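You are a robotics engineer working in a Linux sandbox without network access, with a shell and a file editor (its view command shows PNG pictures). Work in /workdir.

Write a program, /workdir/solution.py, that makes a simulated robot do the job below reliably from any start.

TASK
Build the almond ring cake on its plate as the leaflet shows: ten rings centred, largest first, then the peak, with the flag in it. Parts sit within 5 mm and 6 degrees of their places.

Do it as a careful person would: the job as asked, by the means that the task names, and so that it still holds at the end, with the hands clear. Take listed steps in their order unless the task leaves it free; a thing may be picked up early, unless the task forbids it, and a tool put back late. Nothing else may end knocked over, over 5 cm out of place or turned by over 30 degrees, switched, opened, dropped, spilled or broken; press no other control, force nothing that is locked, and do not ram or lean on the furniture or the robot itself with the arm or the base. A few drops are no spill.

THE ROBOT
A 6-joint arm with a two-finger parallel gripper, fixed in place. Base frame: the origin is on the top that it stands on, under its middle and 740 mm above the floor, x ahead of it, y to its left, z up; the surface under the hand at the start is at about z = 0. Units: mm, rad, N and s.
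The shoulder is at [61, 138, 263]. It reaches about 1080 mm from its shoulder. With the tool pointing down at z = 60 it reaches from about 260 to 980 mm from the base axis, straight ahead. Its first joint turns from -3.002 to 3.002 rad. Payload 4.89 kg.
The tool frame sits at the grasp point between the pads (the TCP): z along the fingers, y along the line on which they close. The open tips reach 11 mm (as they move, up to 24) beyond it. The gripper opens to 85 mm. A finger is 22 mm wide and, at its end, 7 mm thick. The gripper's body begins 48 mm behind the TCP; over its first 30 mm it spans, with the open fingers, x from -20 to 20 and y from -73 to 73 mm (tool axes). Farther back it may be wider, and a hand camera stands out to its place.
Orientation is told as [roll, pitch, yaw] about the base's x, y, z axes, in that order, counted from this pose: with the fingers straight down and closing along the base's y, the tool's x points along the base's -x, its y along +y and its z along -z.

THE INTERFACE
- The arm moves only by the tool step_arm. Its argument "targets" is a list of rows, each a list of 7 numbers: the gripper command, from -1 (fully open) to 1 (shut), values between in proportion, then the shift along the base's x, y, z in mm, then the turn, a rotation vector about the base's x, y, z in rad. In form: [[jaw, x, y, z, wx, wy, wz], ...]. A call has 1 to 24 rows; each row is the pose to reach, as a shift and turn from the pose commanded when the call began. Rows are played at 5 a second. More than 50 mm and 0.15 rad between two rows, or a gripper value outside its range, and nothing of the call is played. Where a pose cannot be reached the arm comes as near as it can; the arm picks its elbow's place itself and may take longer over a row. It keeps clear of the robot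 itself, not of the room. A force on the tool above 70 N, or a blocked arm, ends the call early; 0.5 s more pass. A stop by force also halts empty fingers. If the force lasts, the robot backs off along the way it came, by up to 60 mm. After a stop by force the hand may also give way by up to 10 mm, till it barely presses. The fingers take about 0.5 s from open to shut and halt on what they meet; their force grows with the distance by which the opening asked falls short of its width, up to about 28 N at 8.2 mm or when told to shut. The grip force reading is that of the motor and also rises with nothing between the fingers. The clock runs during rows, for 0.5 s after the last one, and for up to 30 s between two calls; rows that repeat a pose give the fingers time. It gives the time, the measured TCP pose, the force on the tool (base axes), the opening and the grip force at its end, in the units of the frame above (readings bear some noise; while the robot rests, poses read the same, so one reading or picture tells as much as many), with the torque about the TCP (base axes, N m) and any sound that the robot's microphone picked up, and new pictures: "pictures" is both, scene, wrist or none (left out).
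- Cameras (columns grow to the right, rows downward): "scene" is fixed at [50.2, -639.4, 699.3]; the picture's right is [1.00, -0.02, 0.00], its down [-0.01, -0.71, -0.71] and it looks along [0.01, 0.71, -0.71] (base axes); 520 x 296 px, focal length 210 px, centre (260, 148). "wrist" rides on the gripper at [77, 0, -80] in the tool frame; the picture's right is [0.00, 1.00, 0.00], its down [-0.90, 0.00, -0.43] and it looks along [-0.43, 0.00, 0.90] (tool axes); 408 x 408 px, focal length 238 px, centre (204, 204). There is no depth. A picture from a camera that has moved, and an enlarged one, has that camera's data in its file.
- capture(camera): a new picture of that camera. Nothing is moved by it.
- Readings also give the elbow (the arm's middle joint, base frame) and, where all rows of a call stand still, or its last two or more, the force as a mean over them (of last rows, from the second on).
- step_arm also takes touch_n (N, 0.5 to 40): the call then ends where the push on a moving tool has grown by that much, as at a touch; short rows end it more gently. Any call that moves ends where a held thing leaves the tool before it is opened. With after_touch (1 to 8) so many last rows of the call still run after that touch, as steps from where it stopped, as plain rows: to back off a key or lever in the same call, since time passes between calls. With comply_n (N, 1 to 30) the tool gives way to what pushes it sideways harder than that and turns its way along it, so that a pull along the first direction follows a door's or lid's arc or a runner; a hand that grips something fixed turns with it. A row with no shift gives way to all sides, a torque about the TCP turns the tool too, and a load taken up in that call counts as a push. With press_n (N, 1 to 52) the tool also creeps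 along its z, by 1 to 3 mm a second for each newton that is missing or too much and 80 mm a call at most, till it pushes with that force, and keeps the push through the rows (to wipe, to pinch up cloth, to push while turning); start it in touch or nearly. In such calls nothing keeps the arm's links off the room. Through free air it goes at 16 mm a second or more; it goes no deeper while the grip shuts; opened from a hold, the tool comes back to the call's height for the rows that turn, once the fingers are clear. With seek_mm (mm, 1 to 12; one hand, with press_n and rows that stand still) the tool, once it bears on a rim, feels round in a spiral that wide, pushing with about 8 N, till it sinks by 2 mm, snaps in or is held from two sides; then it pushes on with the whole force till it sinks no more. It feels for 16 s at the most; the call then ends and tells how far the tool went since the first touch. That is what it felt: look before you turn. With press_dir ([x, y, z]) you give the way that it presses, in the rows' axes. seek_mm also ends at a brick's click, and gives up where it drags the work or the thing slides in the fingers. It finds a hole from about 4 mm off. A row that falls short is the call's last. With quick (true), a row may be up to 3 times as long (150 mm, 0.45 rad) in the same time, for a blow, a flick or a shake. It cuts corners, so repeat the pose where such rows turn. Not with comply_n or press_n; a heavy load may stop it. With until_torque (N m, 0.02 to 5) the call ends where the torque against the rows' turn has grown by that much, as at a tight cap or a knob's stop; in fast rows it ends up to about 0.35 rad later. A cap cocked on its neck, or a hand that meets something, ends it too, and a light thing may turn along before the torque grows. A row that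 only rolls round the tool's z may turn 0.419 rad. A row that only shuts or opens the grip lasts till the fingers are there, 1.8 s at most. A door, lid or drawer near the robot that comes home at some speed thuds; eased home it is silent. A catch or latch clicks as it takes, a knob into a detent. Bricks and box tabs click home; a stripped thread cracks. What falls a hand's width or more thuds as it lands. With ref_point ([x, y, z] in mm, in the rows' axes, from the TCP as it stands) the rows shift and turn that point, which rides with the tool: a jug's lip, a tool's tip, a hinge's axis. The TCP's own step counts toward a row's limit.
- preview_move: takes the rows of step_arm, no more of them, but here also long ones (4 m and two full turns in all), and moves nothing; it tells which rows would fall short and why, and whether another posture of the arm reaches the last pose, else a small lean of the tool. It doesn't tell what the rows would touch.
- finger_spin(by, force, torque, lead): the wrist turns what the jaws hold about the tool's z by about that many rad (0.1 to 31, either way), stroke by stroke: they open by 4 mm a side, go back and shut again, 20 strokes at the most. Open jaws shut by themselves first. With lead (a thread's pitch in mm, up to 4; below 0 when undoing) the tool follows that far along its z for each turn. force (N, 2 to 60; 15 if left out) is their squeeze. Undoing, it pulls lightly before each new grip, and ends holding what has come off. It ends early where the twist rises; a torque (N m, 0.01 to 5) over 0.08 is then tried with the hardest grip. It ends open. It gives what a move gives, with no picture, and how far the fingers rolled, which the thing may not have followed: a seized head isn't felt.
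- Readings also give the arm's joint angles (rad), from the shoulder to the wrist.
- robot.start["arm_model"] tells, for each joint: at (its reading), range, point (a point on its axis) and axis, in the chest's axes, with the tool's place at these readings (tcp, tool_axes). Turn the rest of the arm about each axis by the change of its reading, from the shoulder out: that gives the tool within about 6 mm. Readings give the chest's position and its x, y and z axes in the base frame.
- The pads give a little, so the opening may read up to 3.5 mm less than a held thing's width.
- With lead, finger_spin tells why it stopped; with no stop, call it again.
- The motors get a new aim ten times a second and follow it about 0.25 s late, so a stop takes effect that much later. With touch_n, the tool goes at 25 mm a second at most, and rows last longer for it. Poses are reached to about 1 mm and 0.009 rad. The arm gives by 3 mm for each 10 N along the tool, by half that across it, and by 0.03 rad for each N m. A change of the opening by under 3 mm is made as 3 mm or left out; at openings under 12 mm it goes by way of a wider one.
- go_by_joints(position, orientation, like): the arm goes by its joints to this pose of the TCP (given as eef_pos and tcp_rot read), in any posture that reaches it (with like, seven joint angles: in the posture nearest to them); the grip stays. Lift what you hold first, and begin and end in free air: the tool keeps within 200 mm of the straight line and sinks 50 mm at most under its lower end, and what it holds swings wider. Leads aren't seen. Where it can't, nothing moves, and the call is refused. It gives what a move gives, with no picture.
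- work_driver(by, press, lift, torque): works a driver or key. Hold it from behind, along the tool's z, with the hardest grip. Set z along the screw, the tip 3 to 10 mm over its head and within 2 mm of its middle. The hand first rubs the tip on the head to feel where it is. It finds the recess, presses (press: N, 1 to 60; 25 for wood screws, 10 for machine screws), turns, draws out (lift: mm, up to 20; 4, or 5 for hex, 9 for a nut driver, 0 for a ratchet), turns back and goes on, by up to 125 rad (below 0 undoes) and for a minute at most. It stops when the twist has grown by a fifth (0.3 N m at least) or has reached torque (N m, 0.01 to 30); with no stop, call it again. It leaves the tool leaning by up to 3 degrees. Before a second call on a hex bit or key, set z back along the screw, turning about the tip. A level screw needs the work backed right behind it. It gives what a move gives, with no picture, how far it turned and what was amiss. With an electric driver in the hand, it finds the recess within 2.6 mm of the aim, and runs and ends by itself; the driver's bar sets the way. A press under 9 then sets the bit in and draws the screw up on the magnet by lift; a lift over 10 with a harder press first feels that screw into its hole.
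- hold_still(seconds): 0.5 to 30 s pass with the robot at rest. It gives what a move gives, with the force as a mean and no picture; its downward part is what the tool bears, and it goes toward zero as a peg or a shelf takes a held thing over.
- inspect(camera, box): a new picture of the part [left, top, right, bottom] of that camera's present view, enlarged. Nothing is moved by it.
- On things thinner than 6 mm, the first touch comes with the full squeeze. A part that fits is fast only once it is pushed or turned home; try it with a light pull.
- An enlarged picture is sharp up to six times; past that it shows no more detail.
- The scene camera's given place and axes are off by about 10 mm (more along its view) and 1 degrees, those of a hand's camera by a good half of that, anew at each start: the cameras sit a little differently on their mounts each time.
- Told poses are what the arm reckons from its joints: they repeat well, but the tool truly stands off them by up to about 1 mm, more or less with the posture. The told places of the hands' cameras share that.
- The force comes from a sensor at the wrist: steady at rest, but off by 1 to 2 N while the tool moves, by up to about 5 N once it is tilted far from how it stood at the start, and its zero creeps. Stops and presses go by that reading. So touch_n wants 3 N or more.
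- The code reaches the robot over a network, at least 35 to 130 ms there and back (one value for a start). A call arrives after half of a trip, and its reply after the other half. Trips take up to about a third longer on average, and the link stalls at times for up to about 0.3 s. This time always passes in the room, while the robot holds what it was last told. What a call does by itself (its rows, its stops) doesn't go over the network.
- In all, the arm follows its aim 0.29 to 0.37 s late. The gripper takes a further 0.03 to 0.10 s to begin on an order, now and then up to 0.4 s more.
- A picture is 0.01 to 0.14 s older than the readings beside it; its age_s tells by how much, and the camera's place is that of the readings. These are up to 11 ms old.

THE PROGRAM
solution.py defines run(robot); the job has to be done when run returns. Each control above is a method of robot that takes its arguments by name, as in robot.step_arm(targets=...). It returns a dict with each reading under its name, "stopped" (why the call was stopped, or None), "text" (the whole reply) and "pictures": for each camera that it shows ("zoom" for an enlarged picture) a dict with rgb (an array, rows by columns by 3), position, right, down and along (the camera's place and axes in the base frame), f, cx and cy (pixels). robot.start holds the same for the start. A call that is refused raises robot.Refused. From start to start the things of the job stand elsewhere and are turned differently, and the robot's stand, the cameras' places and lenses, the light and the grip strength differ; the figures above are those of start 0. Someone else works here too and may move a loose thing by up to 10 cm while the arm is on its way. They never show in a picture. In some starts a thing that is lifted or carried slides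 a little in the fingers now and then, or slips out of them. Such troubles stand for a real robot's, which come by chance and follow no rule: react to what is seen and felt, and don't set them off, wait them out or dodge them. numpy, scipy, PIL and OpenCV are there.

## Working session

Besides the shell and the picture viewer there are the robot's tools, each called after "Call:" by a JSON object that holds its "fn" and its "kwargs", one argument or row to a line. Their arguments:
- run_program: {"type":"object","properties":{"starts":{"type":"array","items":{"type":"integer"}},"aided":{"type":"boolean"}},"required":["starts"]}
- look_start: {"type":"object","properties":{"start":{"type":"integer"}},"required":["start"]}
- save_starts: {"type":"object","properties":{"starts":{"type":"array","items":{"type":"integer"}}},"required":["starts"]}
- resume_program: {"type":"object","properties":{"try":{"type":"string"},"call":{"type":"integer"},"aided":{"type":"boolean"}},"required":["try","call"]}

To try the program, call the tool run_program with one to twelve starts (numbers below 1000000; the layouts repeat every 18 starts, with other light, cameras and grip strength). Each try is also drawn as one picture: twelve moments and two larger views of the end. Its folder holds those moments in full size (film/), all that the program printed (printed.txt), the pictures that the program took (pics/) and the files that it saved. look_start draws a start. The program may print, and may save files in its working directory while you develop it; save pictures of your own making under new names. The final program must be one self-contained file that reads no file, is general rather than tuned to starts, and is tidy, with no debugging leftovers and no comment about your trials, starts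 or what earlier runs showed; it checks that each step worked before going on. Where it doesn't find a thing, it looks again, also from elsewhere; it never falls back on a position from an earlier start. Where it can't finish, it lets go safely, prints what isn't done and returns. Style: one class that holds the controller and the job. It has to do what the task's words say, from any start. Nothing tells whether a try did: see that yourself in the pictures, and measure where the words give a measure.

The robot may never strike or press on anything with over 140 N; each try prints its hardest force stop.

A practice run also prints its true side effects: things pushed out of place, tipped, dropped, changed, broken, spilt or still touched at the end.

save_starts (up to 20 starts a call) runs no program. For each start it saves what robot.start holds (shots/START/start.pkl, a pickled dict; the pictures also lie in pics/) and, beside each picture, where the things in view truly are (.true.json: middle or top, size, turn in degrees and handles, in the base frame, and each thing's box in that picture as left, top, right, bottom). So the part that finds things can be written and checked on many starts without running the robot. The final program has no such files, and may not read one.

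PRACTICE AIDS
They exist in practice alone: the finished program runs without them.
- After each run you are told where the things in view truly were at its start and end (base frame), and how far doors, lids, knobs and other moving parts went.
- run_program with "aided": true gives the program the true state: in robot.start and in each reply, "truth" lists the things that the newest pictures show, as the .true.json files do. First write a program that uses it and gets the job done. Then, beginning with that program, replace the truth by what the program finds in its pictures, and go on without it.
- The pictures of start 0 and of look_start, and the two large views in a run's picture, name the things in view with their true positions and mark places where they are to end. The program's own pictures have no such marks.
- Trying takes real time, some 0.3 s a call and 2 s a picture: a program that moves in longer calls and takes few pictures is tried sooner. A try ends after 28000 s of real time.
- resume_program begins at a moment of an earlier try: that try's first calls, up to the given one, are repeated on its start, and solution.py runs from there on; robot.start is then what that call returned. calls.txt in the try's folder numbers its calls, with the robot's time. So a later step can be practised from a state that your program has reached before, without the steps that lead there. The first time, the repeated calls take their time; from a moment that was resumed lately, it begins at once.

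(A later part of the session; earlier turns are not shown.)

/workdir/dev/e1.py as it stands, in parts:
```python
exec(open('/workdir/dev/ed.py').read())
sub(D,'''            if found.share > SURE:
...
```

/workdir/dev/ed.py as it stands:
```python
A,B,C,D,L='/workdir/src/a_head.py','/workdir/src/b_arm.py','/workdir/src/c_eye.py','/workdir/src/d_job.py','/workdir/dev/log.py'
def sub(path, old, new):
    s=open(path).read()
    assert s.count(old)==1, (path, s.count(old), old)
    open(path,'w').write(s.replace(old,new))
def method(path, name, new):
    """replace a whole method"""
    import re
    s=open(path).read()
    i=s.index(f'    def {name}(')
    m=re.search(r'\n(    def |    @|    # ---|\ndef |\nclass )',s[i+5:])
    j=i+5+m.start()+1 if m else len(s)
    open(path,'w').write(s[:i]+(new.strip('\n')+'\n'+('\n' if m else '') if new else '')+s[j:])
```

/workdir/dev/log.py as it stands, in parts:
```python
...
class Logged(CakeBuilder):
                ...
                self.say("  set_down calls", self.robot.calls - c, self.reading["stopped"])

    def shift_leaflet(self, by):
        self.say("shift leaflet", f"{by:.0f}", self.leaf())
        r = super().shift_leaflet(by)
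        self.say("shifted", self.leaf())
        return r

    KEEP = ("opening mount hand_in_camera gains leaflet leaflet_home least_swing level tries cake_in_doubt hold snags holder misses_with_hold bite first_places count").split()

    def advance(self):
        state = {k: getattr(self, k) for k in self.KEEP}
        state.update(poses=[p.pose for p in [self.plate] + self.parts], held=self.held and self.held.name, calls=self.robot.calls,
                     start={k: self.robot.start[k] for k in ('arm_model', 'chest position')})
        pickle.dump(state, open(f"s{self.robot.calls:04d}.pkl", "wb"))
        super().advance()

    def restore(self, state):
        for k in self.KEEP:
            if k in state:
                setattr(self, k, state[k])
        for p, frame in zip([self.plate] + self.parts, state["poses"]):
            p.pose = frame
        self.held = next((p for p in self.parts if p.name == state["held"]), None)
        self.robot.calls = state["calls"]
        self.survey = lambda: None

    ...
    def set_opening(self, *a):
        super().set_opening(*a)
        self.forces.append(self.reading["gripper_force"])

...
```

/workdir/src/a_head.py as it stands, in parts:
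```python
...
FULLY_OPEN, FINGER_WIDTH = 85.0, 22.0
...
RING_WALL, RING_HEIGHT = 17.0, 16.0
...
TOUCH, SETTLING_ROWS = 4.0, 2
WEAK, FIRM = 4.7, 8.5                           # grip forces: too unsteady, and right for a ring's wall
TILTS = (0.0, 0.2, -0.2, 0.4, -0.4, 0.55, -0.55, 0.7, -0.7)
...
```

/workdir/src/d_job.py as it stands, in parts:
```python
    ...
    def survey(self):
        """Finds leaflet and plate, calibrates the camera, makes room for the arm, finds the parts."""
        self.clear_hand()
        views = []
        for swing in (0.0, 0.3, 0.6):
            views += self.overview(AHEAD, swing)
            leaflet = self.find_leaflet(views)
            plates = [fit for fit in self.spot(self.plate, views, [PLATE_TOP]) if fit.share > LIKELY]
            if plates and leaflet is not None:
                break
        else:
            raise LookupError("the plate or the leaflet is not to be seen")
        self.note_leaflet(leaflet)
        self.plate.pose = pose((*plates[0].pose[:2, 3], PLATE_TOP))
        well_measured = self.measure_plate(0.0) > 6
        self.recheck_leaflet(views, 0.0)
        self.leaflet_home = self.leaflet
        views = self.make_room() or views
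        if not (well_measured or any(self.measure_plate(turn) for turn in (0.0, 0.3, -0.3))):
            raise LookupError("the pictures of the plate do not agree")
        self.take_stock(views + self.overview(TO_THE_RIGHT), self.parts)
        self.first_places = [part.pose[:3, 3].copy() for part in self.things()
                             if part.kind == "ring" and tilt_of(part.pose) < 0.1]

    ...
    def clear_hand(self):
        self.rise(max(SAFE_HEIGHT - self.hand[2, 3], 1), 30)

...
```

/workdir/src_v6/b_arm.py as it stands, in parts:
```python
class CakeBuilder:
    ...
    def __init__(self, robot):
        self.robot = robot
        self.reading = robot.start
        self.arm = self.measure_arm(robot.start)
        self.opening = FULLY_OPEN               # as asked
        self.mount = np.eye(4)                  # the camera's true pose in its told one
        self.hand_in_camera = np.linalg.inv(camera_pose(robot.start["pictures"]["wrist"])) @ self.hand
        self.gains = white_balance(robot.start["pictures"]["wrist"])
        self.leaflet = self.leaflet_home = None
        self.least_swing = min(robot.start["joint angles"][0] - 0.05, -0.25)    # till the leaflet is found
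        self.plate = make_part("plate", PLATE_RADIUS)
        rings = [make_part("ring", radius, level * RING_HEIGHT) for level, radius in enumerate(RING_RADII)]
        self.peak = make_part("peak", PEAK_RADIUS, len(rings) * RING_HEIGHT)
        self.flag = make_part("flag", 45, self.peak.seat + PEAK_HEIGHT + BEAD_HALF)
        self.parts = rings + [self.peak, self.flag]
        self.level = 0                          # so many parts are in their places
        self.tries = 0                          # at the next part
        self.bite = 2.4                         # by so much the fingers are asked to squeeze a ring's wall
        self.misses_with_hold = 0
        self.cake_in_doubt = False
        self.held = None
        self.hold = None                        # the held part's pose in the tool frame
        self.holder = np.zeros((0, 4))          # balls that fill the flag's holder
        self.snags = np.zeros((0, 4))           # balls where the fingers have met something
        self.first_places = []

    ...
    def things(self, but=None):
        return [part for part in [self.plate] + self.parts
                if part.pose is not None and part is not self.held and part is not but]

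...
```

Call:
{"fn": "resume_program", "kwargs": {
  "try": "052_start218",
  "call": 99,
  "aided": true
}}

```text
start 218: the program ran to its end; ended at 384 s after 140 calls; force stops 0; side effects: none; picture: runs/060_start218/film.png
truly, at the start (base frame, mm): footed cake plate middle [600.0, 50.0, 15.0], turned 126.0 degrees; almond ring middle [403.0, -399.0, 14.0], turned 118.0 degrees; almond ring middle [972.0, 195.0, 16.0], turned 44.0 degrees; almond ring middle [322.0, -194.0, 16.0], turned 45.0 degrees; almond ring middle [583.0, -209.0, 16.0], turned 45.0 degrees; almond ring middle [883.0, 76.0, 16.0], turned -141.0 degrees; almond ring middle [872.0, 333.0, 16.0], turned -125.0 degrees; almond ring middle [816.0, 174.0, 16.0], turned -134.0 degrees; almond ring middle [467.0, -148.0, 16.0], turned 45.0 degrees; almond ring middle [424.0, -65.0, 16.0], turned 30.0 degrees; almond ring middle [754.0, 125.0, 16.0], turned 44.0 degrees; almond peak middle [781.0, 271.0, 21.0], turned -39.0 degrees; cake flag middle [1002.0, 302.0, 7.0], turned 107.0 degrees; ring cake leaflet middle [410.0, 208.0, 133.0], turned 42.0 degrees; right cooling board middle [846.0, 208.0, 14.0], turned 44.0 degrees
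truly, at the end (base frame, mm): footed cake plate middle [600.0, 50.0, 15.0], turned 126.0 degrees; almond ring middle [600.0, 48.0, 38.0], turned 168.0 degrees; almond ring middle [971.0, 195.0, 16.0], turned 44.0 degrees; almond ring middle [322.0, -194.0, 16.0], turned 45.0 degrees; almond ring middle [583.0, -209.0, 16.0], turned 45.0 degrees; almond ring middle [884.0, 76.0, 16.0], turned -141.0 degrees; almond ring middle [873.0, 333.0, 16.0], turned -125.0 degrees; almond ring middle [816.0, 174.0, 16.0], turned -134.0 degrees; almond ring middle [467.0, -148.0, 16.0], turned 45.0 degrees; almond ring middle [424.0, -65.0, 16.0], turned 30.0 degrees; almond ring middle [754.0, 125.0, 16.0], turned 44.0 degrees; almond peak middle [781.0, 271.0, 21.0], turned -39.0 degrees; right cooling board middle [846.0, 208.0, 14.0], turned 44.0 degrees
15 16.7/16@1.3 16.7/16@1.4 16.7/16@1.3 16.7/16@1.3 16.7/16@1.3 16.7/16@1.3 [([129.0, 129.0], [971.0, 196.0, 16.0])]
13 17.3/16@1.3 17.3/16@1.3 17.3/16@1.3 17.3/16@1.5 17.3/16@1.3 17.3/17@1.3 [([129.0, 129.0], [971.0, 196.0, 16.0])]
11 17.3/15@1.3 17.3/16@1.3 17.3/16@1.3 17.3/16@1.1 17.3/15@1.4 17.3/16@1.3 [([129.0, 129.0], [971.0, 196.0, 16.0])]
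9.5 17.3/13@1.3 17.3/13@1.1 17.3/12@1.3 17.3/13@1.3 17.3/13@1.3 17.3/12@1.3 [([129.0, 129.0], [971.0, 195.0, 16.0])]
8 17.3/9@1.5 17.3/10@1.3 17.3/10@1.3 17.3/10@1.1 17.3/9@1.3 17.3/10@1.2 [([129.0, 129.0], [971.0, 196.0, 16.0])]
7 17.3/8@1.5 17.3/9@1.6 17.3/9@1.6 17.3/9@1.5 17.3/9@1.5 17.3/8@1.5 [([129.0, 129.0], [972.0, 196.0, 16.0])]
6 17.3/8@1.5 17.3/8@1.5 17.3/8@1.5 17.3/8@1.5 17.3/9@1.5 17.3/9@1.3 [([129.0, 129.0], [971.0, 196.0, 16.0])]
5 17.3/5@1.3 17.3/8@1.5 17.3/5@1.2 16.7/8@1.5 17.3/6@1.3 17.3/5@1.9 [([129.0, 129.0], [971.0, 195.0, 16.0])]
4 17.3/5@1.3 16.7/7@2.2 17.3/5@1.3 16.7/7@1.8 17.3/5@1.5 16.7/6@2.2 [([129.0, 129.0], [971.0, 195.0, 16.0])]
3 17.3/5@1.3 17.3/4@1.3 17.3/4@1.3 17.3/4@1.3 17.3/4@1.3 17.3/4@1.3 [([129.0, 129.0], [971.0, 195.0, 16.0])]
```

```bash
cd /workdir; cat > /tmp/e.py <<'E'
exec(open('/workdir/dev/ed.py').read())
method(D,'squeeze','''
    def gauge_grip(self):
        """Shuts the empty fingers, whose full force tells how hard they squeeze soft things."""
        self.set_opening(0)
        self.firmness = max((self.reading["gripper_force"] - 10) / 4.5, 2.0)
        self.set_opening(FULLY_OPEN)

    def squeeze(self, part, width):
        """Closes the fingers so that they hold a part steadily and leave no dent in it.

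        The fingers make no small steps, so they open a little before a new try.
        """
        wall = part is not self.flag and width < 2 * RING_WALL
        narrowest = width - (part.radius / 43 if wall else 4.3)
        self.set_opening(narrowest - FIRM / self.firmness)
        for _ in range(2):
            if self.reading["gripper_force"] <= WEAK:
                closer = min(self.opening - 1, self.reading["opening"] - 1.3 * FIRM / self.firmness)
                self.set_opening(self.reading["opening"] + 4)
                self.set_opening(closer)
''')
sub(A,"WEAK, FIRM = 4.7, 8.5                           # grip forces: too unsteady, and right for a ring's wall",
      "WEAK, FIRM = 4.7, 6.5                           # grip forces: too unsteady, and the least to aim at")
sub(B,"        self.bite = 2.4                         # by so much the fingers are asked to squeeze a ring's wall\n","")
sub(B,"        self.opening = FULLY_OPEN               # as asked\n","        self.opening = FULLY_OPEN               # as asked\n        self.firmness = None                    # grip force for each mm that the fingers fall short\n")
sub(D,'''        self.clear_hand()
        views = []
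''','''        self.clear_hand()
        self.gauge_grip()
        views = []
''')
sub(L,"misses_with_hold bite first_places","misses_with_hold firmness first_places")
sub(L,"    def restore(self, state):\n","    def restore(self, state):\n        self.firmness = 3.5\n")
E
python3 /tmp/e.py; cat > solution.py <<'E'
def run(robot):
    print(robot.start["text"][:900])
    for shift in ([0, 0, 30], [0, 0, -30], [30, 0, 0], [0, -30, 0]):
        print(shift, robot.preview_move(targets=[[-1, *shift, 0, 0, 0]])["text"][:400])
    print(robot.step_arm(targets=[[-1, 0, 0, 10 * k, 0, 0, 0] for k in (1, 2, 3)])["text"][:500])
E
```

```text
(no output)
```

Call:
{"fn": "resume_program", "kwargs": {
  "try": "052_start332",
  "call": 105,
  "aided": true
}}

```text
start 332: the program ran to its end; ended at 225 s after 5 calls; force stops 0; side effects: none; picture: runs/061_start332/film.png
truly, at the start (base frame, mm): footed cake plate middle [566.0, 14.0, 15.0], turned 45.0 degrees; almond ring middle [392.0, -420.0, 16.0], turned 156.0 degrees; almond ring middle [924.0, 151.0, 16.0], turned 50.0 degrees; almond ring middle [205.0, -274.0, 14.0], turned 145.0 degrees; almond ring middle [577.0, -275.0, 16.0], turned -165.0 degrees; almond ring middle [853.0, 7.0, 16.0], turned 152.0 degrees; almond ring middle [805.0, 314.0, 16.0], turned 50.0 degrees; almond ring middle [783.0, 168.0, 16.0], turned 50.0 degrees; almond ring middle [446.0, -176.0, 16.0], turned 158.0 degrees; almond ring middle [419.0, -47.0, 16.0], turned -54.0 degrees; almond ring middle [708.0, 122.0, 16.0], turned 154.0 degrees; almond peak middle [713.0, 241.0, 21.0], turned 50.0 degrees; cake flag middle [888.0, 275.0, 12.0], turned -138.0 degrees; ring cake leaflet middle [421.0, 236.0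, 133.0], turned 44.0 degrees
truly, at the end (base frame, mm): footed cake plate middle [566.0, 14.0, 15.0], turned 45.0 degrees; almond ring middle [565.0, 15.0, 38.0], turned -174.0 degrees; almond ring middle [565.0, 14.0, 54.0], turned -10.0 degrees; almond ring middle [142.0, -301.0, 8.0], turned 145.0 degrees; almond ring middle [577.0, -275.0, 16.0], turned -165.0 degrees; almond ring middle [853.0, 7.0, 16.0], turned 152.0 degrees; almond ring middle [805.0, 314.0, 16.0], turned 50.0 degrees; almond ring middle [783.0, 168.0, 16.0], turned 50.0 degrees; almond ring middle [446.0, -176.0, 16.0], turned 158.0 degrees; almond ring middle [419.0, -47.0, 16.0], turned -54.0 degrees; almond ring middle [708.0, 122.0, 16.0], turned 154.0 degrees; almond peak middle [713.0, 241.0, 21.0], turned 50.0 degrees; left cooling board middle [407.0, -240.0, 4.0], turned 44.0 degrees
clock: 223.9
eef_pos: [96.1, -373.9, 140.9]
tcp_rot: [0.459, 0.195, -1.283]
contact_force: [-0.8, 0.3, 0.3]
moment: [-0.02, -0.09, -0.04]
opening: 85.2
gripper_force: 0.0
joint angles: [-1.997, 0.162, 0.0, 2.224, 1.939, 1.347, -0.719]
elbow: [37.9, -66.0, 681.9]
out of reach, approached as far as the arm can: row 14 (row 14: the arm would meet the robot's body; short by 11.0 mm and 0.052 rad)
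joints allow a turn about the tool's z of: [3.665, -2.269]
chest position: [-0.0, 0.1, 262.9]
chest axes: [[1.0, 0.0, 0.0], [0.0, 1.0, 0.0], [0.0, 0.0, 1.0]]
[0, 0, 30] every row is in reach
[0, 0, -30] would fall short: row 1 (row 1: the arm would meet the robot's body; short by 23.0 mm and 0.0 rad; no clear posture reaches the last pose from here; it does with the tool turned by [-0.07, 0.244, 0.052] rad about the base axes)
[30, 0, 0] every row is in reach
[0, -30, 0] every row is in reach
clock: 225.3
eef_pos: [96.3, -373.6, 170.3]
tcp_rot: [0.459, 0.195, -1.283]
contact_force: [-0.5, -0.2, 0.3]
moment: [0.05, -0.06, 0.0]
opening: 85.2
gripper_force: 0.1
joint angles: [-1.997, 0.101, 0.0, 2.192, 1.847, 1.349, -0.719]
elbow: [49.0, -42.0, 685.9]
joints allow a turn about the tool's z of: [3.665, -2.269]
chest position: [-0.0, 0.1, 262.9]
chest axes: [[1.0, 0.0, 0.0], [0.0, 1.0, 0.0], [0.0, 0.0, 1.0]]
```

```bash
cd /workdir; ls; ls dev; wc -l src/*.py; cat dev/mk.sh; cat dev/ed.py; cat dev/r.sh
```

```text
dev
pics
runs
shots
solution.py
src
src_v0
src_v1
src_v2
src_v3
src_v4
src_v5
src_v6
start0
base.py
c0.npy
cal1.py
carve.py
e1.py
e2.py
e3.py
e4.py
e5.py
ed.py
exp.py
final_v1.py
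keep_solution.py
last.sh
lay.py
leaf.py
leaf2.py
log.py
looks.py
m.png
m2.png
meas.py
mk.sh
mkexp.sh
mont.py
off.py
ov.py
oval.py
p.sh
plan.py
q.sh
r.sh
sc0.png
sc1.png
show.py
sq.py
squash.py
st.py
state.py
sup.py
t1.py
t2.py
t3.py
t4.py
t5.py
t6.py
t7.py
t8.py
t_mask.py
wr0.png
wr1.png
x1.py
x2.py
x3.py
  339 src/a_head.py
  229 src/b_arm.py
  385 src/c_eye.py
  606 src/d_job.py
 1559 total
#!/bin/bash
# mk.sh [final | RUN CALL]
cd /workdir
cat src/a_head.py > solution.py; printf '\n\n' >> solution.py; cat src/b_arm.py >> solution.py; printf '\n' >> solution.py; cat src/c_eye.py src/d_job.py >> solution.py
[ "$1" = final ] || cat dev/log.py >> solution.py
if [ -n "$2" ]; then python dev/state.py $1 $2 >> solution.py; fi
python -c "import ast;ast.parse(open('solution.py').read())"
A,B,C,D,L='/workdir/src/a_head.py','/workdir/src/b_arm.py','/workdir/src/c_eye.py','/workdir/src/d_job.py','/workdir/dev/log.py'
def sub(path, old, new):
    s=open(path).read()
    assert s.count(old)==1, (path, s.count(old), old)
    open(path,'w').write(s.replace(old,new))
def method(path, name, new):
    """replace a whole method"""
    import re
    s=open(path).read()
    i=s.index(f'    def {name}(')
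    m=re.search(r'\n(    def |    @|    # ---|\ndef |\nclass )',s[i+5:])
    j=i+5+m.start()+1 if m else len(s)
    open(path,'w').write(s[:i]+(new.strip('\n')+'\n'+('\n' if m else '') if new else '')+s[j:])
#!/bin/bash
# shortest log: troubles and the verdict
cd /workdir; for d in runs/$(printf %03d $((10#$1)))_start${2:-*}; do echo "== $d"; grep "LOST\|Trying\|Stopped\|Not done\|watchdog\|set_down\|FAILED\|END\|TRUE\|Error\|missing \['" $d/log.txt | cut -c1-${W:-130} | uniq -c | sed 's/^ *1 //'; done
```

```bash
cd /workdir; cat src/a_head.py src/b_arm.py
```

```text
"""Builds the almond ring cake: ten rings on the plate, largest first, then the peak and the flag.

All parts are found with the hand camera by fitting their outlines to the pictures. The camera's
mount is calibrated on the plate's blue line. Poses are 4 x 4 matrices; units are mm, rad and N.
"""
import itertools
from types import SimpleNamespace as Record

import cv2
import numpy as np
from scipy import ndimage
from scipy.spatial.transform import Rotation

UP = np.array([0.0, 0.0, 1.0])
TOOL_DOWN = np.diag([-1.0, 1.0, -1.0, 1.0])
FULLY_OPEN, FINGER_WIDTH = 85.0, 22.0
CAMERA_AT = np.array([77.0, 0.0, -80.0])
CLEAR_SIGHT = np.array([-0.18, 0.0, 0.984])     # middle of the view that the fingers leave free
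SIGHT_UPRIGHT = 0.18                            # the pitch at which that view goes straight down
SHOULDER_OUT, SHOULDER_RADIUS = 138.0, 81.0     # the ball that swings round with the first joint
BAKED, RED, BLUE, CRUST = range(4)              # colour channels; the last is BAKED in linear light

# Round parts have their origin in the middle of their underside; profiles are (radius, height).
BOARD_TOP = 8.0
PLATE_RADIUS, PLATE_TOP, PLATE_LINE = 95.0, 30.0, 87.4
PLATE_PROFILE = np.array([(40, -PLATE_TOP), (40, -6), (PLATE_RADIUS, -4), (PLATE_RADIUS, 0)])
RING_RADII = range(70, 20, -5)
RING_WALL, RING_HEIGHT = 17.0, 16.0
RING_PROFILE = np.array([(-17, 0), (-17.2, 8.5), (-15.2, 13.4), (-11, 16), (-6, 16), (-2.2, 13.5),
                         (0, 9), (-0.2, 0)])
PEAK_PROFILE = np.array([(18.9, 0), (19, 10), (17.4, 15.3), (14.8, 19.8), (9.2, 23.8), (4, 25)])
PEAK_RADIUS, PEAK_HEIGHT, PEAK_BORE, PEAK_DOME = 19, 25.0, 2.6, 23.3

# The flag has its origin in its bead, z up the pole and x along the cloth.
BEAD_RADIUS, BEAD_HALF, POLE_RADIUS, PIN_END, POLE_END = 6.5, 7.0, 2.0, -26.5, 40.0
CLOTH_X, CLOTH_Z = (2.0, 12.0, 16.3, 35.2), (14.5, 24.3, 28.6, 38.5)
CLOTH_MIDDLE = np.array([19.0, 0.0, 26.5])
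HOLDER_RADIUS, HOLDER_TOP = 10.0, 28.0

# The leaflet has its origin in the middle of its foot edge, x to the reader's right, y behind it.
LEAFLET_HALF, LEAFLET_LENGTH, LEAFLET_DEPTH = 210.0, 307.0, 197.0
LEAFLET_SLOPE = np.array([0.0, np.sin(np.pi / 6), np.cos(np.pi / 6)])
LEAFLET_DRAWINGS = {25: (-160, -80), 45: (0, 80, 160), 58: (-160, -80), 115: range(-160, 161, 80),
                    145: range(-160, 161, 80), 232: (-80, 0, 80, 160)}   # way up the sheet: xs
LEAFLET_GUTTER = 40.0                           # from a drawing's middle to blank paper

# Viewpoints: (heading, distance from the arm, yaw) over the work top; (distance, yaw, lean, side).
AHEAD = ((0.5, 480, 1.4), (0.45, 800, 0.0), (0.0, 800, 0.0), (0.15, 480, 2.5))
TO_THE_RIGHT = ((-0.4, 450, 1.4), (-0.55, 620, 0.0), (-1.1, 430, 0.0))
CALIBRATION = ((0, 230, 2.2, 0, 0), (0, 200, 1.1, -0.45, 0), (0, 380, 0.3, 0, 0), (0, 200, 0, 0.3, 0.45),
               (120, 280, 0, 0, 0), (-120, 280, 0, 0, 0), (0, 200, -0.8, -0.3, -0.3), (0, 230, -1.9, 0, 0))
ALL_SIDES = ((0, 0.8), (0.6, 0), (0, -0.8), (-0.7, 0))

# How far a fit may go from its start: shifts, turns, and the squash between the pads.
ANYHOW = (30, 30, 10, 0.3, 0.3, 0.5, 0)
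FLAT = (30, 30, 20, 0.02, 0.02, 0.5, 0)
LEVEL = (30, 30, 2, 0.02, 0.02, 0.5, 0)
PINCHED_CAKE = (4, 0.6, 4, 0.02, 0.2, 0.03, 0.015)
PINCHED_FLAG = (4, 0.6, 4, 0.1, 0.2, 0.1, 0)
LIKELY, SURE, CERTAIN = 0.4, 0.6, 0.8           # shares of an outline that the pictures bear out
HOLE = 0.33                                     # so much darker than its rim is a hole at least
SAFE_HEIGHT, HOVER, LIFT = 460.0, 40.0, 32.0
APPROACH, LET_GO = 22.0, 3.0                    # heights over its seat: a part is checked, then let go
UPRIGHT, LYING = 0.075, 0.7                     # tilts
TOUCH, SETTLING_ROWS = 4.0, 2
WEAK, FIRM = 4.7, 6.5                           # grip forces: too unsteady, and the least to aim at
TILTS = (0.0, 0.2, -0.2, 0.4, -0.4, 0.55, -0.55, 0.7, -0.7)


def unit(v):
    return v / (np.linalg.norm(v, axis=-1, keepdims=True) + 1e-12)


def pose(position=(0, 0, 0), turn=(0, 0, 0)):
    """The pose at a position, turned by a rotation vector."""
    result = np.eye(4)
    result[:3, :3] = cv2.Rodrigues(np.array(turn, float))[0]
    result[:3, 3] = position
    return result


def spin(yaw=0.0, pitch=0.0, roll=0.0):
    return pose(turn=(0, 0, yaw)) @ pose(turn=(0, pitch, 0)) @ pose(turn=(roll, 0, 0))


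def carry_over(frame, points):
    """Points of a frame, told in the frame's parent."""
    return np.asarray(points, float) @ frame[:3, :3].T + frame[:3, 3]


def local(frame, points):
    return (np.asarray(points, float) - frame[:3, 3]) @ frame[:3, :3]


def tilt_of(frame):
    return np.arccos(np.clip(frame[2, 2], -1, 1))


def righted(frame):
    """The frame after the least turn about its origin that sets its z upright."""
    result = pose(turn=unit(np.cross(frame[:3, 2], UP)) * tilt_of(frame)) @ frame
    result[:3, 3] = frame[:3, 3]
    return result


def spokes(count):
    angles = np.linspace(0, 2 * np.pi, count, endpoint=False)
    return np.stack([np.cos(angles), np.sin(angles), np.zeros(count)], 1)


def grid(xs, ys, zs):
    return np.array(list(itertools.product(xs, ys, zs)), float)


def balls(centres, radius):
    return np.column_stack([centres, np.full(len(centres), radius)])


def tip_reach(opening):
    """How far the finger tips reach beyond the TCP; they swing forward as they close."""
    return np.sqrt(57.0 ** 2 - (opening / 2 - 6) ** 2) - 32.8


def make_part(kind, radius, seat=0.0):
    """A part with its height over the plate, its profile and the balls (x, y, z, radius) in it."""
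    profile = None
    if kind == "ring":
        profile = RING_PROFILE + (radius, 0)
        body = balls(spokes(int(radius * 0.7)) * (radius - 8.5) + 8 * UP, 8.5)
    elif kind == "peak":
        profile = PEAK_PROFILE
        body = np.vstack([balls(spokes(10) * 11 + 8 * UP, 8), balls([15 * UP], 10)])
    elif kind == "flag":
        body = np.vstack([balls(grid([0], [0], np.linspace(-24, 38, 16)), 2), balls([0 * UP], 6.5),
                          balls(grid(np.linspace(4, 33, 8), [0], np.linspace(15.5, 37.5, 6)), 1)])
    else:
        profile, body = PLATE_PROFILE, None
    name = f"{2 * radius} mm ring" if kind == "ring" else kind
    return Record(kind=kind, name=name, radius=radius, seat=seat, profile=profile, body=body,
                  pose=None)


def round_outline(part, eye):
    """The silhouette of a ring or the peak: points and outward normals, in the part's frame."""
    radial = spokes(96 if part.radius > 40 else 72)
    slope = np.arctan2(part.profile[:, 0] - (radial @ eye)[:, None], eye[2] - part.profile[:, 1])
    sides = [(slope.argmax(1), 1)] + [(slope.argmin(1), -1)] * (part.kind == "ring")
    points, normals = [], []
    for corner, sign in sides:
        angle = slope[np.arange(len(radial)), corner][:, None]
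        points.append(radial * part.profile[corner, :1] + UP * part.profile[corner, 1:])
        normals.append(sign * (radial * np.cos(angle) + UP * np.sin(angle)))
    points, normals = np.vstack(points), np.vstack(normals)
    sight = unit(points - eye)
    depths = np.linspace(-45, 45, 46)[:, None]
    probes = (points + 0.7 * normals)[:, None] + sight[:, None] * depths
    hidden = (round_distance(part, probes, exact=True) < 0).any(1)
    points, normals = points[~hidden], normals[~hidden]
    if part.kind == "peak" and unit(eye)[2] > 0.96:
        points = np.vstack([points, spokes(32) * PEAK_BORE + 23.5 * UP])
        normals = np.vstack([normals, -spokes(32)])
    return points, normals, np.full(len(points), CRUST)


def round_distance(part, points, exact=False):
    """Distance of points from a round part, below zero inside; without exact, corners are square."""
    radius, height = np.hypot(points[..., 0], points[..., 1]), points[..., 2]
    outer, inner = part.radius, part.radius - RING_WALL if part.kind == "ring" else -part.radius
    if exact and part.kind == "ring":
        outer = np.interp(height, part.profile[:3:-1, 1], part.profile[:3:-1, 0])
        inner = np.interp(height, part.profile[:4, 1], part.profile[:4, 0])
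    elif exact:
        outer = np.interp(height, part.profile[:, 1], part.profile[:, 0])
    across = np.maximum(radius - outer, inner - radius)
    along = np.maximum(height - part.profile[:, 1].max(), part.profile[:, 1].min() - height)
    outside = np.hypot(np.maximum(across, 0), np.maximum(along, 0))
    return outside + np.minimum(np.maximum(across, along), 0)


def edge_normals(points, tangents, outward, eye):
    normals = unit(np.cross(tangents, points - eye))
    return normals * np.sign((normals * outward).sum(-1, keepdims=True))


def plate_outline(eye):
    """The middle of the plate's broad blue line."""
    radial = spokes(180)
    points = radial * PLATE_LINE
    return points, edge_normals(points, np.cross(UP, radial), radial, eye), np.full(180, BLUE)


def edge_on(eye, angle):
    """Whether an eye, told in the flag's frame, is within an angle of the cloth's plane."""
    return abs(unit(eye - CLOTH_MIDDLE)[1]) < angle


def flag_outline(eye):
    """The sides and ends of pin, bead and pole, and the borders of the cloth's red fields."""
    side = unit(np.cross(UP, eye))
    pieces = []
    for radius, low, high in ((POLE_RADIUS, PIN_END + 4, -BEAD_HALF - 2),
                              (BEAD_RADIUS, 1 - BEAD_HALF, BEAD_HALF - 1),
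                              (POLE_RADIUS, BEAD_HALF + 2, POLE_END - 1)):
        for sign in (-1, 1):
            points = np.outer(np.linspace(low, high, 10), UP) + sign * radius * side
            pieces.append((points, UP, sign * side, BAKED))
    pieces.append((PIN_END * UP + np.outer([-0.4, 0, 0.4], side), side, -UP, BAKED))
    across = np.array([1.0, 0.0, 0.0])
    for (x0, x1), (z0, z1) in itertools.product(np.reshape(CLOTH_X, (2, 2)), np.reshape(CLOTH_Z, (2, 2))):
        xs, zs = np.arange(x0 + 2, x1 - 1, 2.5), np.linspace(z0 + 1.5, z1 - 1.5, 4)
        pieces += [(grid(xs, [0], [z0]), across, -UP, RED), (grid(xs, [0], [z1]), across, UP, RED),
                   (grid([x1], [0], zs), UP, across, RED)]
        if x0 > POLE_RADIUS:
            pieces.append((grid([x0], [0], zs), UP, -across, RED))
    points = np.vstack([piece[0] for piece in pieces])
    normals = np.vstack([edge_normals(*piece[:3], eye) for piece in pieces])
    channels = np.concatenate([np.full(len(piece[0]), piece[3]) for piece in pieces])
    probes = points[:, None] + unit(points - eye)[:, None] * np.linspace(-30, 30, 41)[:, None]
    hidden = ((np.hypot(probes[..., 0], probes[..., 1]) < BEAD_RADIUS - 0.5)
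              & (abs(probes[..., 2]) < BEAD_HALF + 0.5)).any(1)
    if edge_on(eye, 0.2):
        hidden |= channels == RED
    return points[~hidden], normals[~hidden], channels[~hidden]


def outline(part, eye):
    if part.kind == "plate":
        return plate_outline(eye)
    return flag_outline(eye) if part.kind == "flag" else round_outline(part, eye)


def camera_pose(picture):
    axes = np.stack([picture["right"], picture["down"], picture["along"]], 1)
    return pose(picture["position"], Rotation.from_matrix(axes).as_rotvec())


def white_balance(picture):
    """Gains that bring the brightest things in a picture to the same light grey at every start."""
    colours = picture["rgb"].reshape(-1, 3).astype(np.float32)
    colours = colours[colours.max(1) < 250]
    return 225 / colours[colours.min(1) >= np.percentile(colours.min(1), 97)].mean(0)


def brownness(rgb):
    red, green, blue = np.moveaxis(rgb, 2, 0)
    return np.minimum(red - blue, 2.5 * (green - blue))


def sample(image, pixels):
    """An image's values at pixel places of any shape; zero outside it."""
    if not pixels.size:
        return np.zeros(pixels.shape[:-1] + image.shape[2:], np.float32)
    flat = np.clip(pixels.reshape(-1, pixels.shape[-2], 2), -9, 9999).astype(np.float32)
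    values = cv2.remap(image, flat, None, cv2.INTER_LINEAR)
    return values.reshape(pixels.shape[:-1] + image.shape[2:])


def pinch(frame, tilt, width, depth):
    """The tool pose that closes along the frame's y on its origin, the tips depth below that.

    The tool leans by tilt about the closing line; the origin stays well within the pads.
    """
    side, slope = (1 if tilt >= 0 else -1), np.tan(abs(tilt)) + 1e-9
    down, inward = np.array([-np.sin(tilt), 0, np.cos(tilt)]), side * np.array([np.cos(tilt), 0, np.sin(tilt)])
    corner = np.array([-side * FINGER_WIDTH / 2, 0, tip_reach(width)])
    span = (-depth * slope, min(depth / slope, FINGER_WIDTH / np.cos(tilt) - depth * slope))
    return frame @ spin(0, tilt) @ TOOL_DOWN @ pose(depth * down - corner - np.mean(span) * inward)


def hand_boxes(opening):
    """Point sets in the tool frame whose hulls cover the fingers and their links."""
    gap, tip = opening / 2, tip_reach(opening)
    finger = [grid((-12, 12), (gap - 0.8, gap + 8), (tip + 0.5, tip - 40)),
              np.vstack([grid((-10, 10), (gap, gap + 13), [tip - 8]),
                         grid((-15, 15), (gap - 2, gap + 18), (tip - 36, tip - 60))]),
              np.vstack([grid((-19, 19), (gap - 2, gap + 34), [tip - 45]),
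                         grid((-19, 19), (min(gap - 2, 22), 73), [-60])])]
    return finger + [box * (1, -1, 1) for box in finger] + [grid((-23, 23), (-35, 35), (-48, -62))]


def finger_balls(opening):
    gap, tip = opening / 2, tip_reach(opening)
    finger = np.vstack([balls(grid((-8, 0, 8), [gap + 3.5], tip - np.array([3.5, 10, 17])), 3.5),
                        balls(grid((-5, 5), [gap + 6], (tip - 25, tip - 35)), 6),
                        balls(grid([0], [gap + 13], [tip - 50]), 15)])
    return np.vstack([finger, finger * (1, -1, 1, 1)])


def hand_balls(opening):
    """Balls in the tool frame that cover fingers, gripper and camera."""
    return np.vstack([finger_balls(opening), balls(grid([0], (-50, -17, 17, 50), [-62]), 25),
                      balls(grid([0], [0], (-100, -130, -160, -195)), 43),
                      balls([CAMERA_AT + (4, 0, -9)], 27), balls([(50, 0, -105)], 18)])


def part_distance(part, points, exact=False):
    """Distance of points (base frame) from a part."""
    points = local(part.pose, points)
    if part.kind != "flag":
        return round_distance(part, points, exact)
    x, y, z = np.moveaxis(points, -1, 0)

    def beyond(value, low, high):
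        return np.maximum(np.maximum(low - value, value - high), 0)

    radius = np.hypot(x, y)
    pole = np.hypot(radius, beyond(z, PIN_END + 2, POLE_END - 2)) - POLE_RADIUS
    bead = np.hypot(np.maximum(radius - 4, 0), beyond(z, 2.5 - BEAD_HALF, BEAD_HALF - 2.5)) - 2.5
    cloth = np.sqrt(beyond(x, 0, CLOTH_X[-1]) ** 2 + y ** 2 + beyond(z, CLOTH_Z[0], CLOTH_Z[-1]) ** 2)
    return np.minimum(np.minimum(pole, bead), cloth - 0.5)


def end_to_end(hold):
    """Whether the flag, held so, has its pole along the line on which the fingers close."""
    return abs(hold[1, 2]) > 0.7


def headroom(hold):
    """How far above its seat the flag, held so, has to be let go, for the fingers to clear the peak."""
    fingers = finger_balls(2 * BEAD_RADIUS)
    centres = local(hold, fingers[:, :3]) + (BEAD_HALF + PEAK_DOME) * UP
    squares = (PEAK_DOME + fingers[:, 3] + 3) ** 2 - (centres[:, :2] ** 2).sum(1)
    return (np.sqrt(squares[squares > 0]) - centres[squares > 0, 2]).max(initial=1.5)


def leaflet_distance(leaflet, points):
    """Distance of points from the wedge that the leaflet and its stand fill."""
    points = local(leaflet, points)
    section = points[..., 1:]
    corners = np.array([(0, 0), LEAFLET_LENGTH * LEAFLET_SLOPE[1:], (LEAFLET_DEPTH, 0)])
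    nearest, inside = np.inf, True
    for first, second in zip(corners[:-1], corners[1:]):
        side, offset = second - first, section - first
        share = np.clip(offset @ side / (side @ side), 0, 1)
        nearest = np.minimum(nearest, np.linalg.norm(offset - share[..., None] * side, axis=-1))
        inside = inside & (side[0] * offset[..., 1] < side[1] * offset[..., 0])
    return np.hypot(np.where(inside, 0, nearest), np.maximum(abs(points[..., 0]) - LEAFLET_HALF, 0))


class CakeBuilder:
    """Drives the arm and the hand camera through the job. A step that fails raises RuntimeError."""

    def __init__(self, robot):
        self.robot = robot
        self.reading = robot.start
        self.arm = self.measure_arm(robot.start)
        self.opening = FULLY_OPEN               # as asked
        self.firmness = None                    # grip force for each mm that the fingers fall short
        self.mount = np.eye(4)                  # the camera's true pose in its told one
        self.hand_in_camera = np.linalg.inv(camera_pose(robot.start["pictures"]["wrist"])) @ self.hand
        self.gains = white_balance(robot.start["pictures"]["wrist"])
        self.leaflet = self.leaflet_home = None
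        self.least_swing = min(robot.start["joint angles"][0] - 0.05, -0.25)    # till the leaflet is found
        self.plate = make_part("plate", PLATE_RADIUS)
        rings = [make_part("ring", radius, level * RING_HEIGHT) for level, radius in enumerate(RING_RADII)]
        self.peak = make_part("peak", PEAK_RADIUS, len(rings) * RING_HEIGHT)
        self.flag = make_part("flag", 45, self.peak.seat + PEAK_HEIGHT + BEAD_HALF)
        self.parts = rings + [self.peak, self.flag]
        self.level = 0                          # so many parts are in their places
        self.tries = 0                          # at the next part
        self.misses_with_hold = 0
        self.cake_in_doubt = False
        self.held = None
        self.hold = None                        # the held part's pose in the tool frame
        self.holder = np.zeros((0, 4))          # balls that fill the flag's holder
        self.snags = np.zeros((0, 4))           # balls where the fingers have met something
        self.first_places = []

    # ------------------------------------------------------------------ the arm and the room

    @staticmethod
    def measure_arm(start):
        model = start["arm_model"]
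        point, axis = np.array(model["point"], float), np.array(model["axis"], float)

        def link(first, second):
            return np.linalg.norm(np.cross(point[second] - point[first], axis[1]))

        return Record(base=point[0] + start["chest position"], upper=link(1, 3), fore=link(3, 4),
                      upper_offset=(point[1] - point[0]) @ axis[1],
                      fore_offset=(point[3] - point[0]) @ axis[1],
                      offset=(point[5] - point[0]) @ axis[1],
                      wrist=abs((point[6] - point[5]) @ axis[5]),
                      hand=(np.array(model["tcp"]) - point[5]) @ axis[6],
                      limits=np.delete(np.array(model["range"], float), 2, axis=0))

    @property
    def hand(self):
        return pose(self.reading["eef_pos"]) @ spin(*self.reading["tcp_rot"][::-1]) @ TOOL_DOWN

    def posture(self, hands):
        """For an array of tool poses: wrist angles, whether the arm gets there, balls on its links."""
        arm = self.arm
        centre = hands[:, :3, 3] - arm.hand * hands[:, :3, 2] - arm.base
        spread = np.maximum(np.hypot(centre[:, 0], centre[:, 1]), arm.offset + 1)
        swing = np.arctan2(centre[:, 1], centre[:, 0]) - np.arcsin(arm.offset / spread)
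        ahead = np.stack([np.cos(swing), np.sin(swing), 0 * swing], 1)
        left = np.cross(UP, ahead)
        turn = np.stack([ahead, left, 0 * ahead + UP], 1) @ hands[:, :3, :3] @ TOOL_DOWN[:3, :3]
        pitch = np.arctan2(turn[:, 0, 2], turn[:, 2, 2])
        roll = np.arcsin(np.clip(-turn[:, 1, 2], -1, 1))
        twist = np.arctan2(turn[:, 1, 0], turn[:, 1, 1])
        out = np.sqrt(spread ** 2 - arm.offset ** 2) - arm.wrist * np.cos(pitch)
        high = centre[:, 2] + arm.wrist * np.sin(pitch)
        stretch = (out ** 2 + high ** 2 - arm.upper ** 2 - arm.fore ** 2) / (2 * arm.upper * arm.fore)
        bend = np.arccos(np.clip(stretch, -1, 1))
        lean = np.arctan2(out, high) - np.arctan2(arm.fore * np.sin(bend), arm.upper + arm.fore * np.cos(bend))
        joints = np.stack([swing, lean, bend, lean + bend - pitch, np.pi / 2 - roll, -twist], 1)
        able = ((joints > arm.limits[:, 0] + 0.12) & (joints < arm.limits[:, 1] - 0.12)).all(1)
        able &= (bend > 0.25) & (abs(roll) < 1.15) & (swing > self.least_swing)
        able &= (out > 90) & (np.hypot(out, high) > 180) & ((lean > -0.25) | (swing < 0.3))   # its own body
        elbow = arm.upper * (ahead * np.sin(lean)[:, None] + UP * np.cos(lean)[:, None])
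        wrist = ahead * out[:, None] + UP * high[:, None]
        links = [(left * arm.upper_offset, elbow + left * arm.upper_offset, 52, 16),
                 (elbow + left * 25, elbow + left * (arm.upper_offset + 10), 58, 5),
                 (elbow + left * arm.fore_offset, wrist + left * arm.fore_offset, 42, 16),
                 (wrist - left * 15, wrist + left * arm.offset, 43, 7),
                 (wrist + left * arm.offset + 0.1 * (wrist + left * arm.offset - centre), centre, 43, 5)]
        centres = np.concatenate([np.linspace(a, b, count, axis=1) for a, b, _, count in links], 1)
        radii = np.concatenate([np.full(count, radius) for _, _, radius, count in links])
        return Record(angles=np.stack([swing, pitch, roll, twist], 1), able=able,
                      centres=centres + arm.base, radii=radii)

    def swing_limit(self, leaflet, margin):
        """How far the first joint may turn to the right before the shoulder nears a leaflet."""
        swings = np.linspace(0, -np.pi, 180)
        shoulders = self.arm.base + SHOULDER_OUT * np.stack([-np.sin(swings), np.cos(swings), 0 * swings], 1)
        return swings[leaflet_distance(leaflet, shoulders) < SHOULDER_RADIUS + margin].max(initial=-np.pi)

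    def note_leaflet(self, leaflet):
        """Notes the leaflet's place, and keeps the shoulder well off it if it stands in its sweep."""
        in_sweep = self.swing_limit(leaflet, 5.0) > -np.pi
        self.leaflet, self.least_swing = leaflet, self.swing_limit(leaflet, 12.0) if in_sweep else -np.pi

    def things(self, but=None):
        return [part for part in [self.plate] + self.parts
                if part.pose is not None and part is not self.held and part is not but]

    def distance_from_things(self, points, but=None):
        nearest = np.full(points.shape[:-1], np.inf)
        for part in self.things(but):
            nearest = np.minimum(nearest, part_distance(part, points))
        return nearest

    def clearance(self, hands, opening=None, at_work=False):
        """For tool poses: the room round arm, hand and load; minus infinity if out of reach.

        At work the fingers and the load are meant to be near things and count for the leaflet only.
        """
        hands = np.asarray(hands)
        opening = self.opening if opening is None else opening
        shape, close = hand_balls(opening), len(finger_balls(opening))
        if self.held is not None:
            load = np.column_stack([carry_over(self.hold, self.held.body[:, :3]), self.held.body[:, 3]])
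            shape, close = np.vstack([load, shape]), close + len(load)
        arm = self.posture(hands)
        centres = shape[:, :3] @ hands[:, :3, :3].transpose(0, 2, 1) + hands[:, None, :3, 3]
        centres, radii = np.concatenate([centres, arm.centres], 1), np.append(shape[:, 3], arm.radii)
        first = close if at_work else 0
        room = np.minimum(self.distance_from_things(centres[:, first:]), centres[:, first:, 2] - BOARD_TOP)
        room = (room - radii[first:]).min(1)
        if self.leaflet is not None:
            room = np.minimum(room, (leaflet_distance(self.leaflet, centres) - radii).min(1))
        return np.where(arm.able, room, -np.inf)

    # ------------------------------------------------------------------ moving

    def play(self, hands, touch=None, let_go=False):
        """Moves through tool poses, and opens at the last if asked; tells whether a touch ended it."""
        steps = [(self.opening, hand) for hand in hands + hands[-1:] * SETTLING_ROWS]
        steps += [(min(self.reading["opening"] + 12, FULLY_OPEN), hands[-1])] * 2 * let_go
        extra = {} if touch is None else {"touch_n": touch}
        for first in range(0, len(steps), 24):
            now, rows = self.hand, []
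            for opening, hand in steps[first:first + 24]:
                turn = Rotation.from_matrix(hand[:3, :3] @ now[:3, :3].T).as_rotvec()
                rows.append([1 - 2 * opening / FULLY_OPEN, *(hand - now)[:3, 3], *turn])
            self.reading = self.robot.step_arm(targets=np.array(rows).tolist(), **extra)
            if opening != self.opening and not self.reading["stopped"]:
                self.held.pose, self.held, self.opening = hand @ self.hold, None, opening
            if self.held is not None and not self.holding():
                self.lose()
            if self.reading["stopped"] and touch is None:
                raise RuntimeError(f"a move ended early ({self.reading['stopped']})")
            if self.reading["stopped"]:
                return True
            if np.linalg.norm((self.hand - hand)[:3, 3]) > 8:
                raise RuntimeError("the arm fell short of its goal")
        return False

    def line(self, start, goal, step):
        """Tool poses along a straight line, with the wrist's joints turning evenly."""
        first, last = self.posture(np.array([start, goal])).angles
        shift = goal[:3, 3] - start[:3, 3]
        count = int(np.ceil(max(np.linalg.norm(shift) / step, abs(last - first).sum() / 0.125, 1)))
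        shares = np.arange(1, count + 1) / count
        hands = []
        for share in shares:
            swing, pitch, roll, twist = first + share * (last - first)
            hands.append(pose(start[:3, 3] + share * shift) @ spin(swing, pitch, roll) @ spin(twist) @ TOOL_DOWN)
        return hands

    def move(self, goal, step=20.0, touch=None):
        return self.play(self.line(self.hand, goal, step), touch)

    def rise(self, by, step=10.0):
        """Goes straight up, by as much of the way as the arm's reach allows."""
        heights = np.linspace(0, by, int(np.ceil(by / step)) + 1)[1:]
        hands = np.array([pose(height * UP) @ self.hand for height in heights])
        self.play(list(hands[np.logical_and.accumulate(self.posture(hands).able | (heights <= 30))]))

    def route(self, start, goal):
        """A clear way: up, across and down. A load is carried low, a free hand goes the short way."""
        ends = self.clearance([start, goal])
        low, end = start[2, 3], goal[2, 3]
        lifts = np.array([0, 20, 45, 80, 125, 180, 250, 330])
        loaded = self.held is not None
        step, margin = (28, 10) if loaded else (42, 20)

        def cost(heights):
            first, second = heights
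            if loaded:
                return first + second + 2 * abs(first - second)
            across = np.linalg.norm(goal[:2, 3] - start[:2, 3])
            return first - low + abs(second - end) + np.hypot(across, first - second)

        seconds = np.unique(np.append(low + lifts, end + lifts))
        for first, second in sorted(itertools.product(low + lifts, seconds), key=cost):
            corners = [start, pose((first - low) * UP) @ start, pose((second - end) * UP) @ goal, goal]
            way = []
            for a, b in zip(corners[:-1], corners[1:]):
                if not np.allclose(a, b):
                    way += self.line(a, b, 12)
            room = self.clearance(way + [goal])
            if room[np.isfinite(room).argmax():].min() > min(margin, ends[np.isfinite(ends)].min(initial=99) - 2):
                return [hand for a, b in zip(corners[:-1], corners[1:]) if not np.allclose(a, b)
                        for hand in self.line(a, b, step) + [b]] or [goal]
        return None

    def travel(self, goal):
        """Goes to a pose by a clear way; if need be, by way of a place above it and farther out."""
        way, outward = self.route(self.hand, goal), unit((goal[:3, 3] - self.arm.base) * (1, 1, 0))
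        for out, up in itertools.product((120, 240, -120), (60, 160)):
            if way is None:
                stop = pose(out * outward + up * UP) @ goal
                legs = self.route(self.hand, stop), self.route(stop, goal)
                way = legs[0] + legs[1] if all(legs) and self.clearance([stop])[0] > 20 else None
        if way is None:
            raise RuntimeError("there is no clear way for the arm")
        self.play(way)

    def set_opening(self, opening, rows=2):
        self.opening = float(np.clip(opening, 0, FULLY_OPEN))
        row = [1 - 2 * self.opening / FULLY_OPEN] + [0.0] * 6
        self.reading = self.robot.step_arm(targets=[row] * rows)

    def holding(self):
        return self.reading["gripper_force"] > 1.0 and self.reading["opening"] > self.opening + 0.3

    def lose(self):
        """Notes that the held part is gone, about under where it was."""
        part, self.held = self.held, None
        position = (self.hand @ self.hold)[:3, 3]
        over_cake = self.on_plate(pose(position), self.parts[self.level].radius - PLATE_RADIUS)
        part.pose = pose((*position[:2], self.cake_top() if over_cake else BOARD_TOP))
        self.cake_in_doubt |= self.on_plate(part.pose, part.radius + 30)
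        raise RuntimeError(f"the {part.name} slipped out of the fingers")
```

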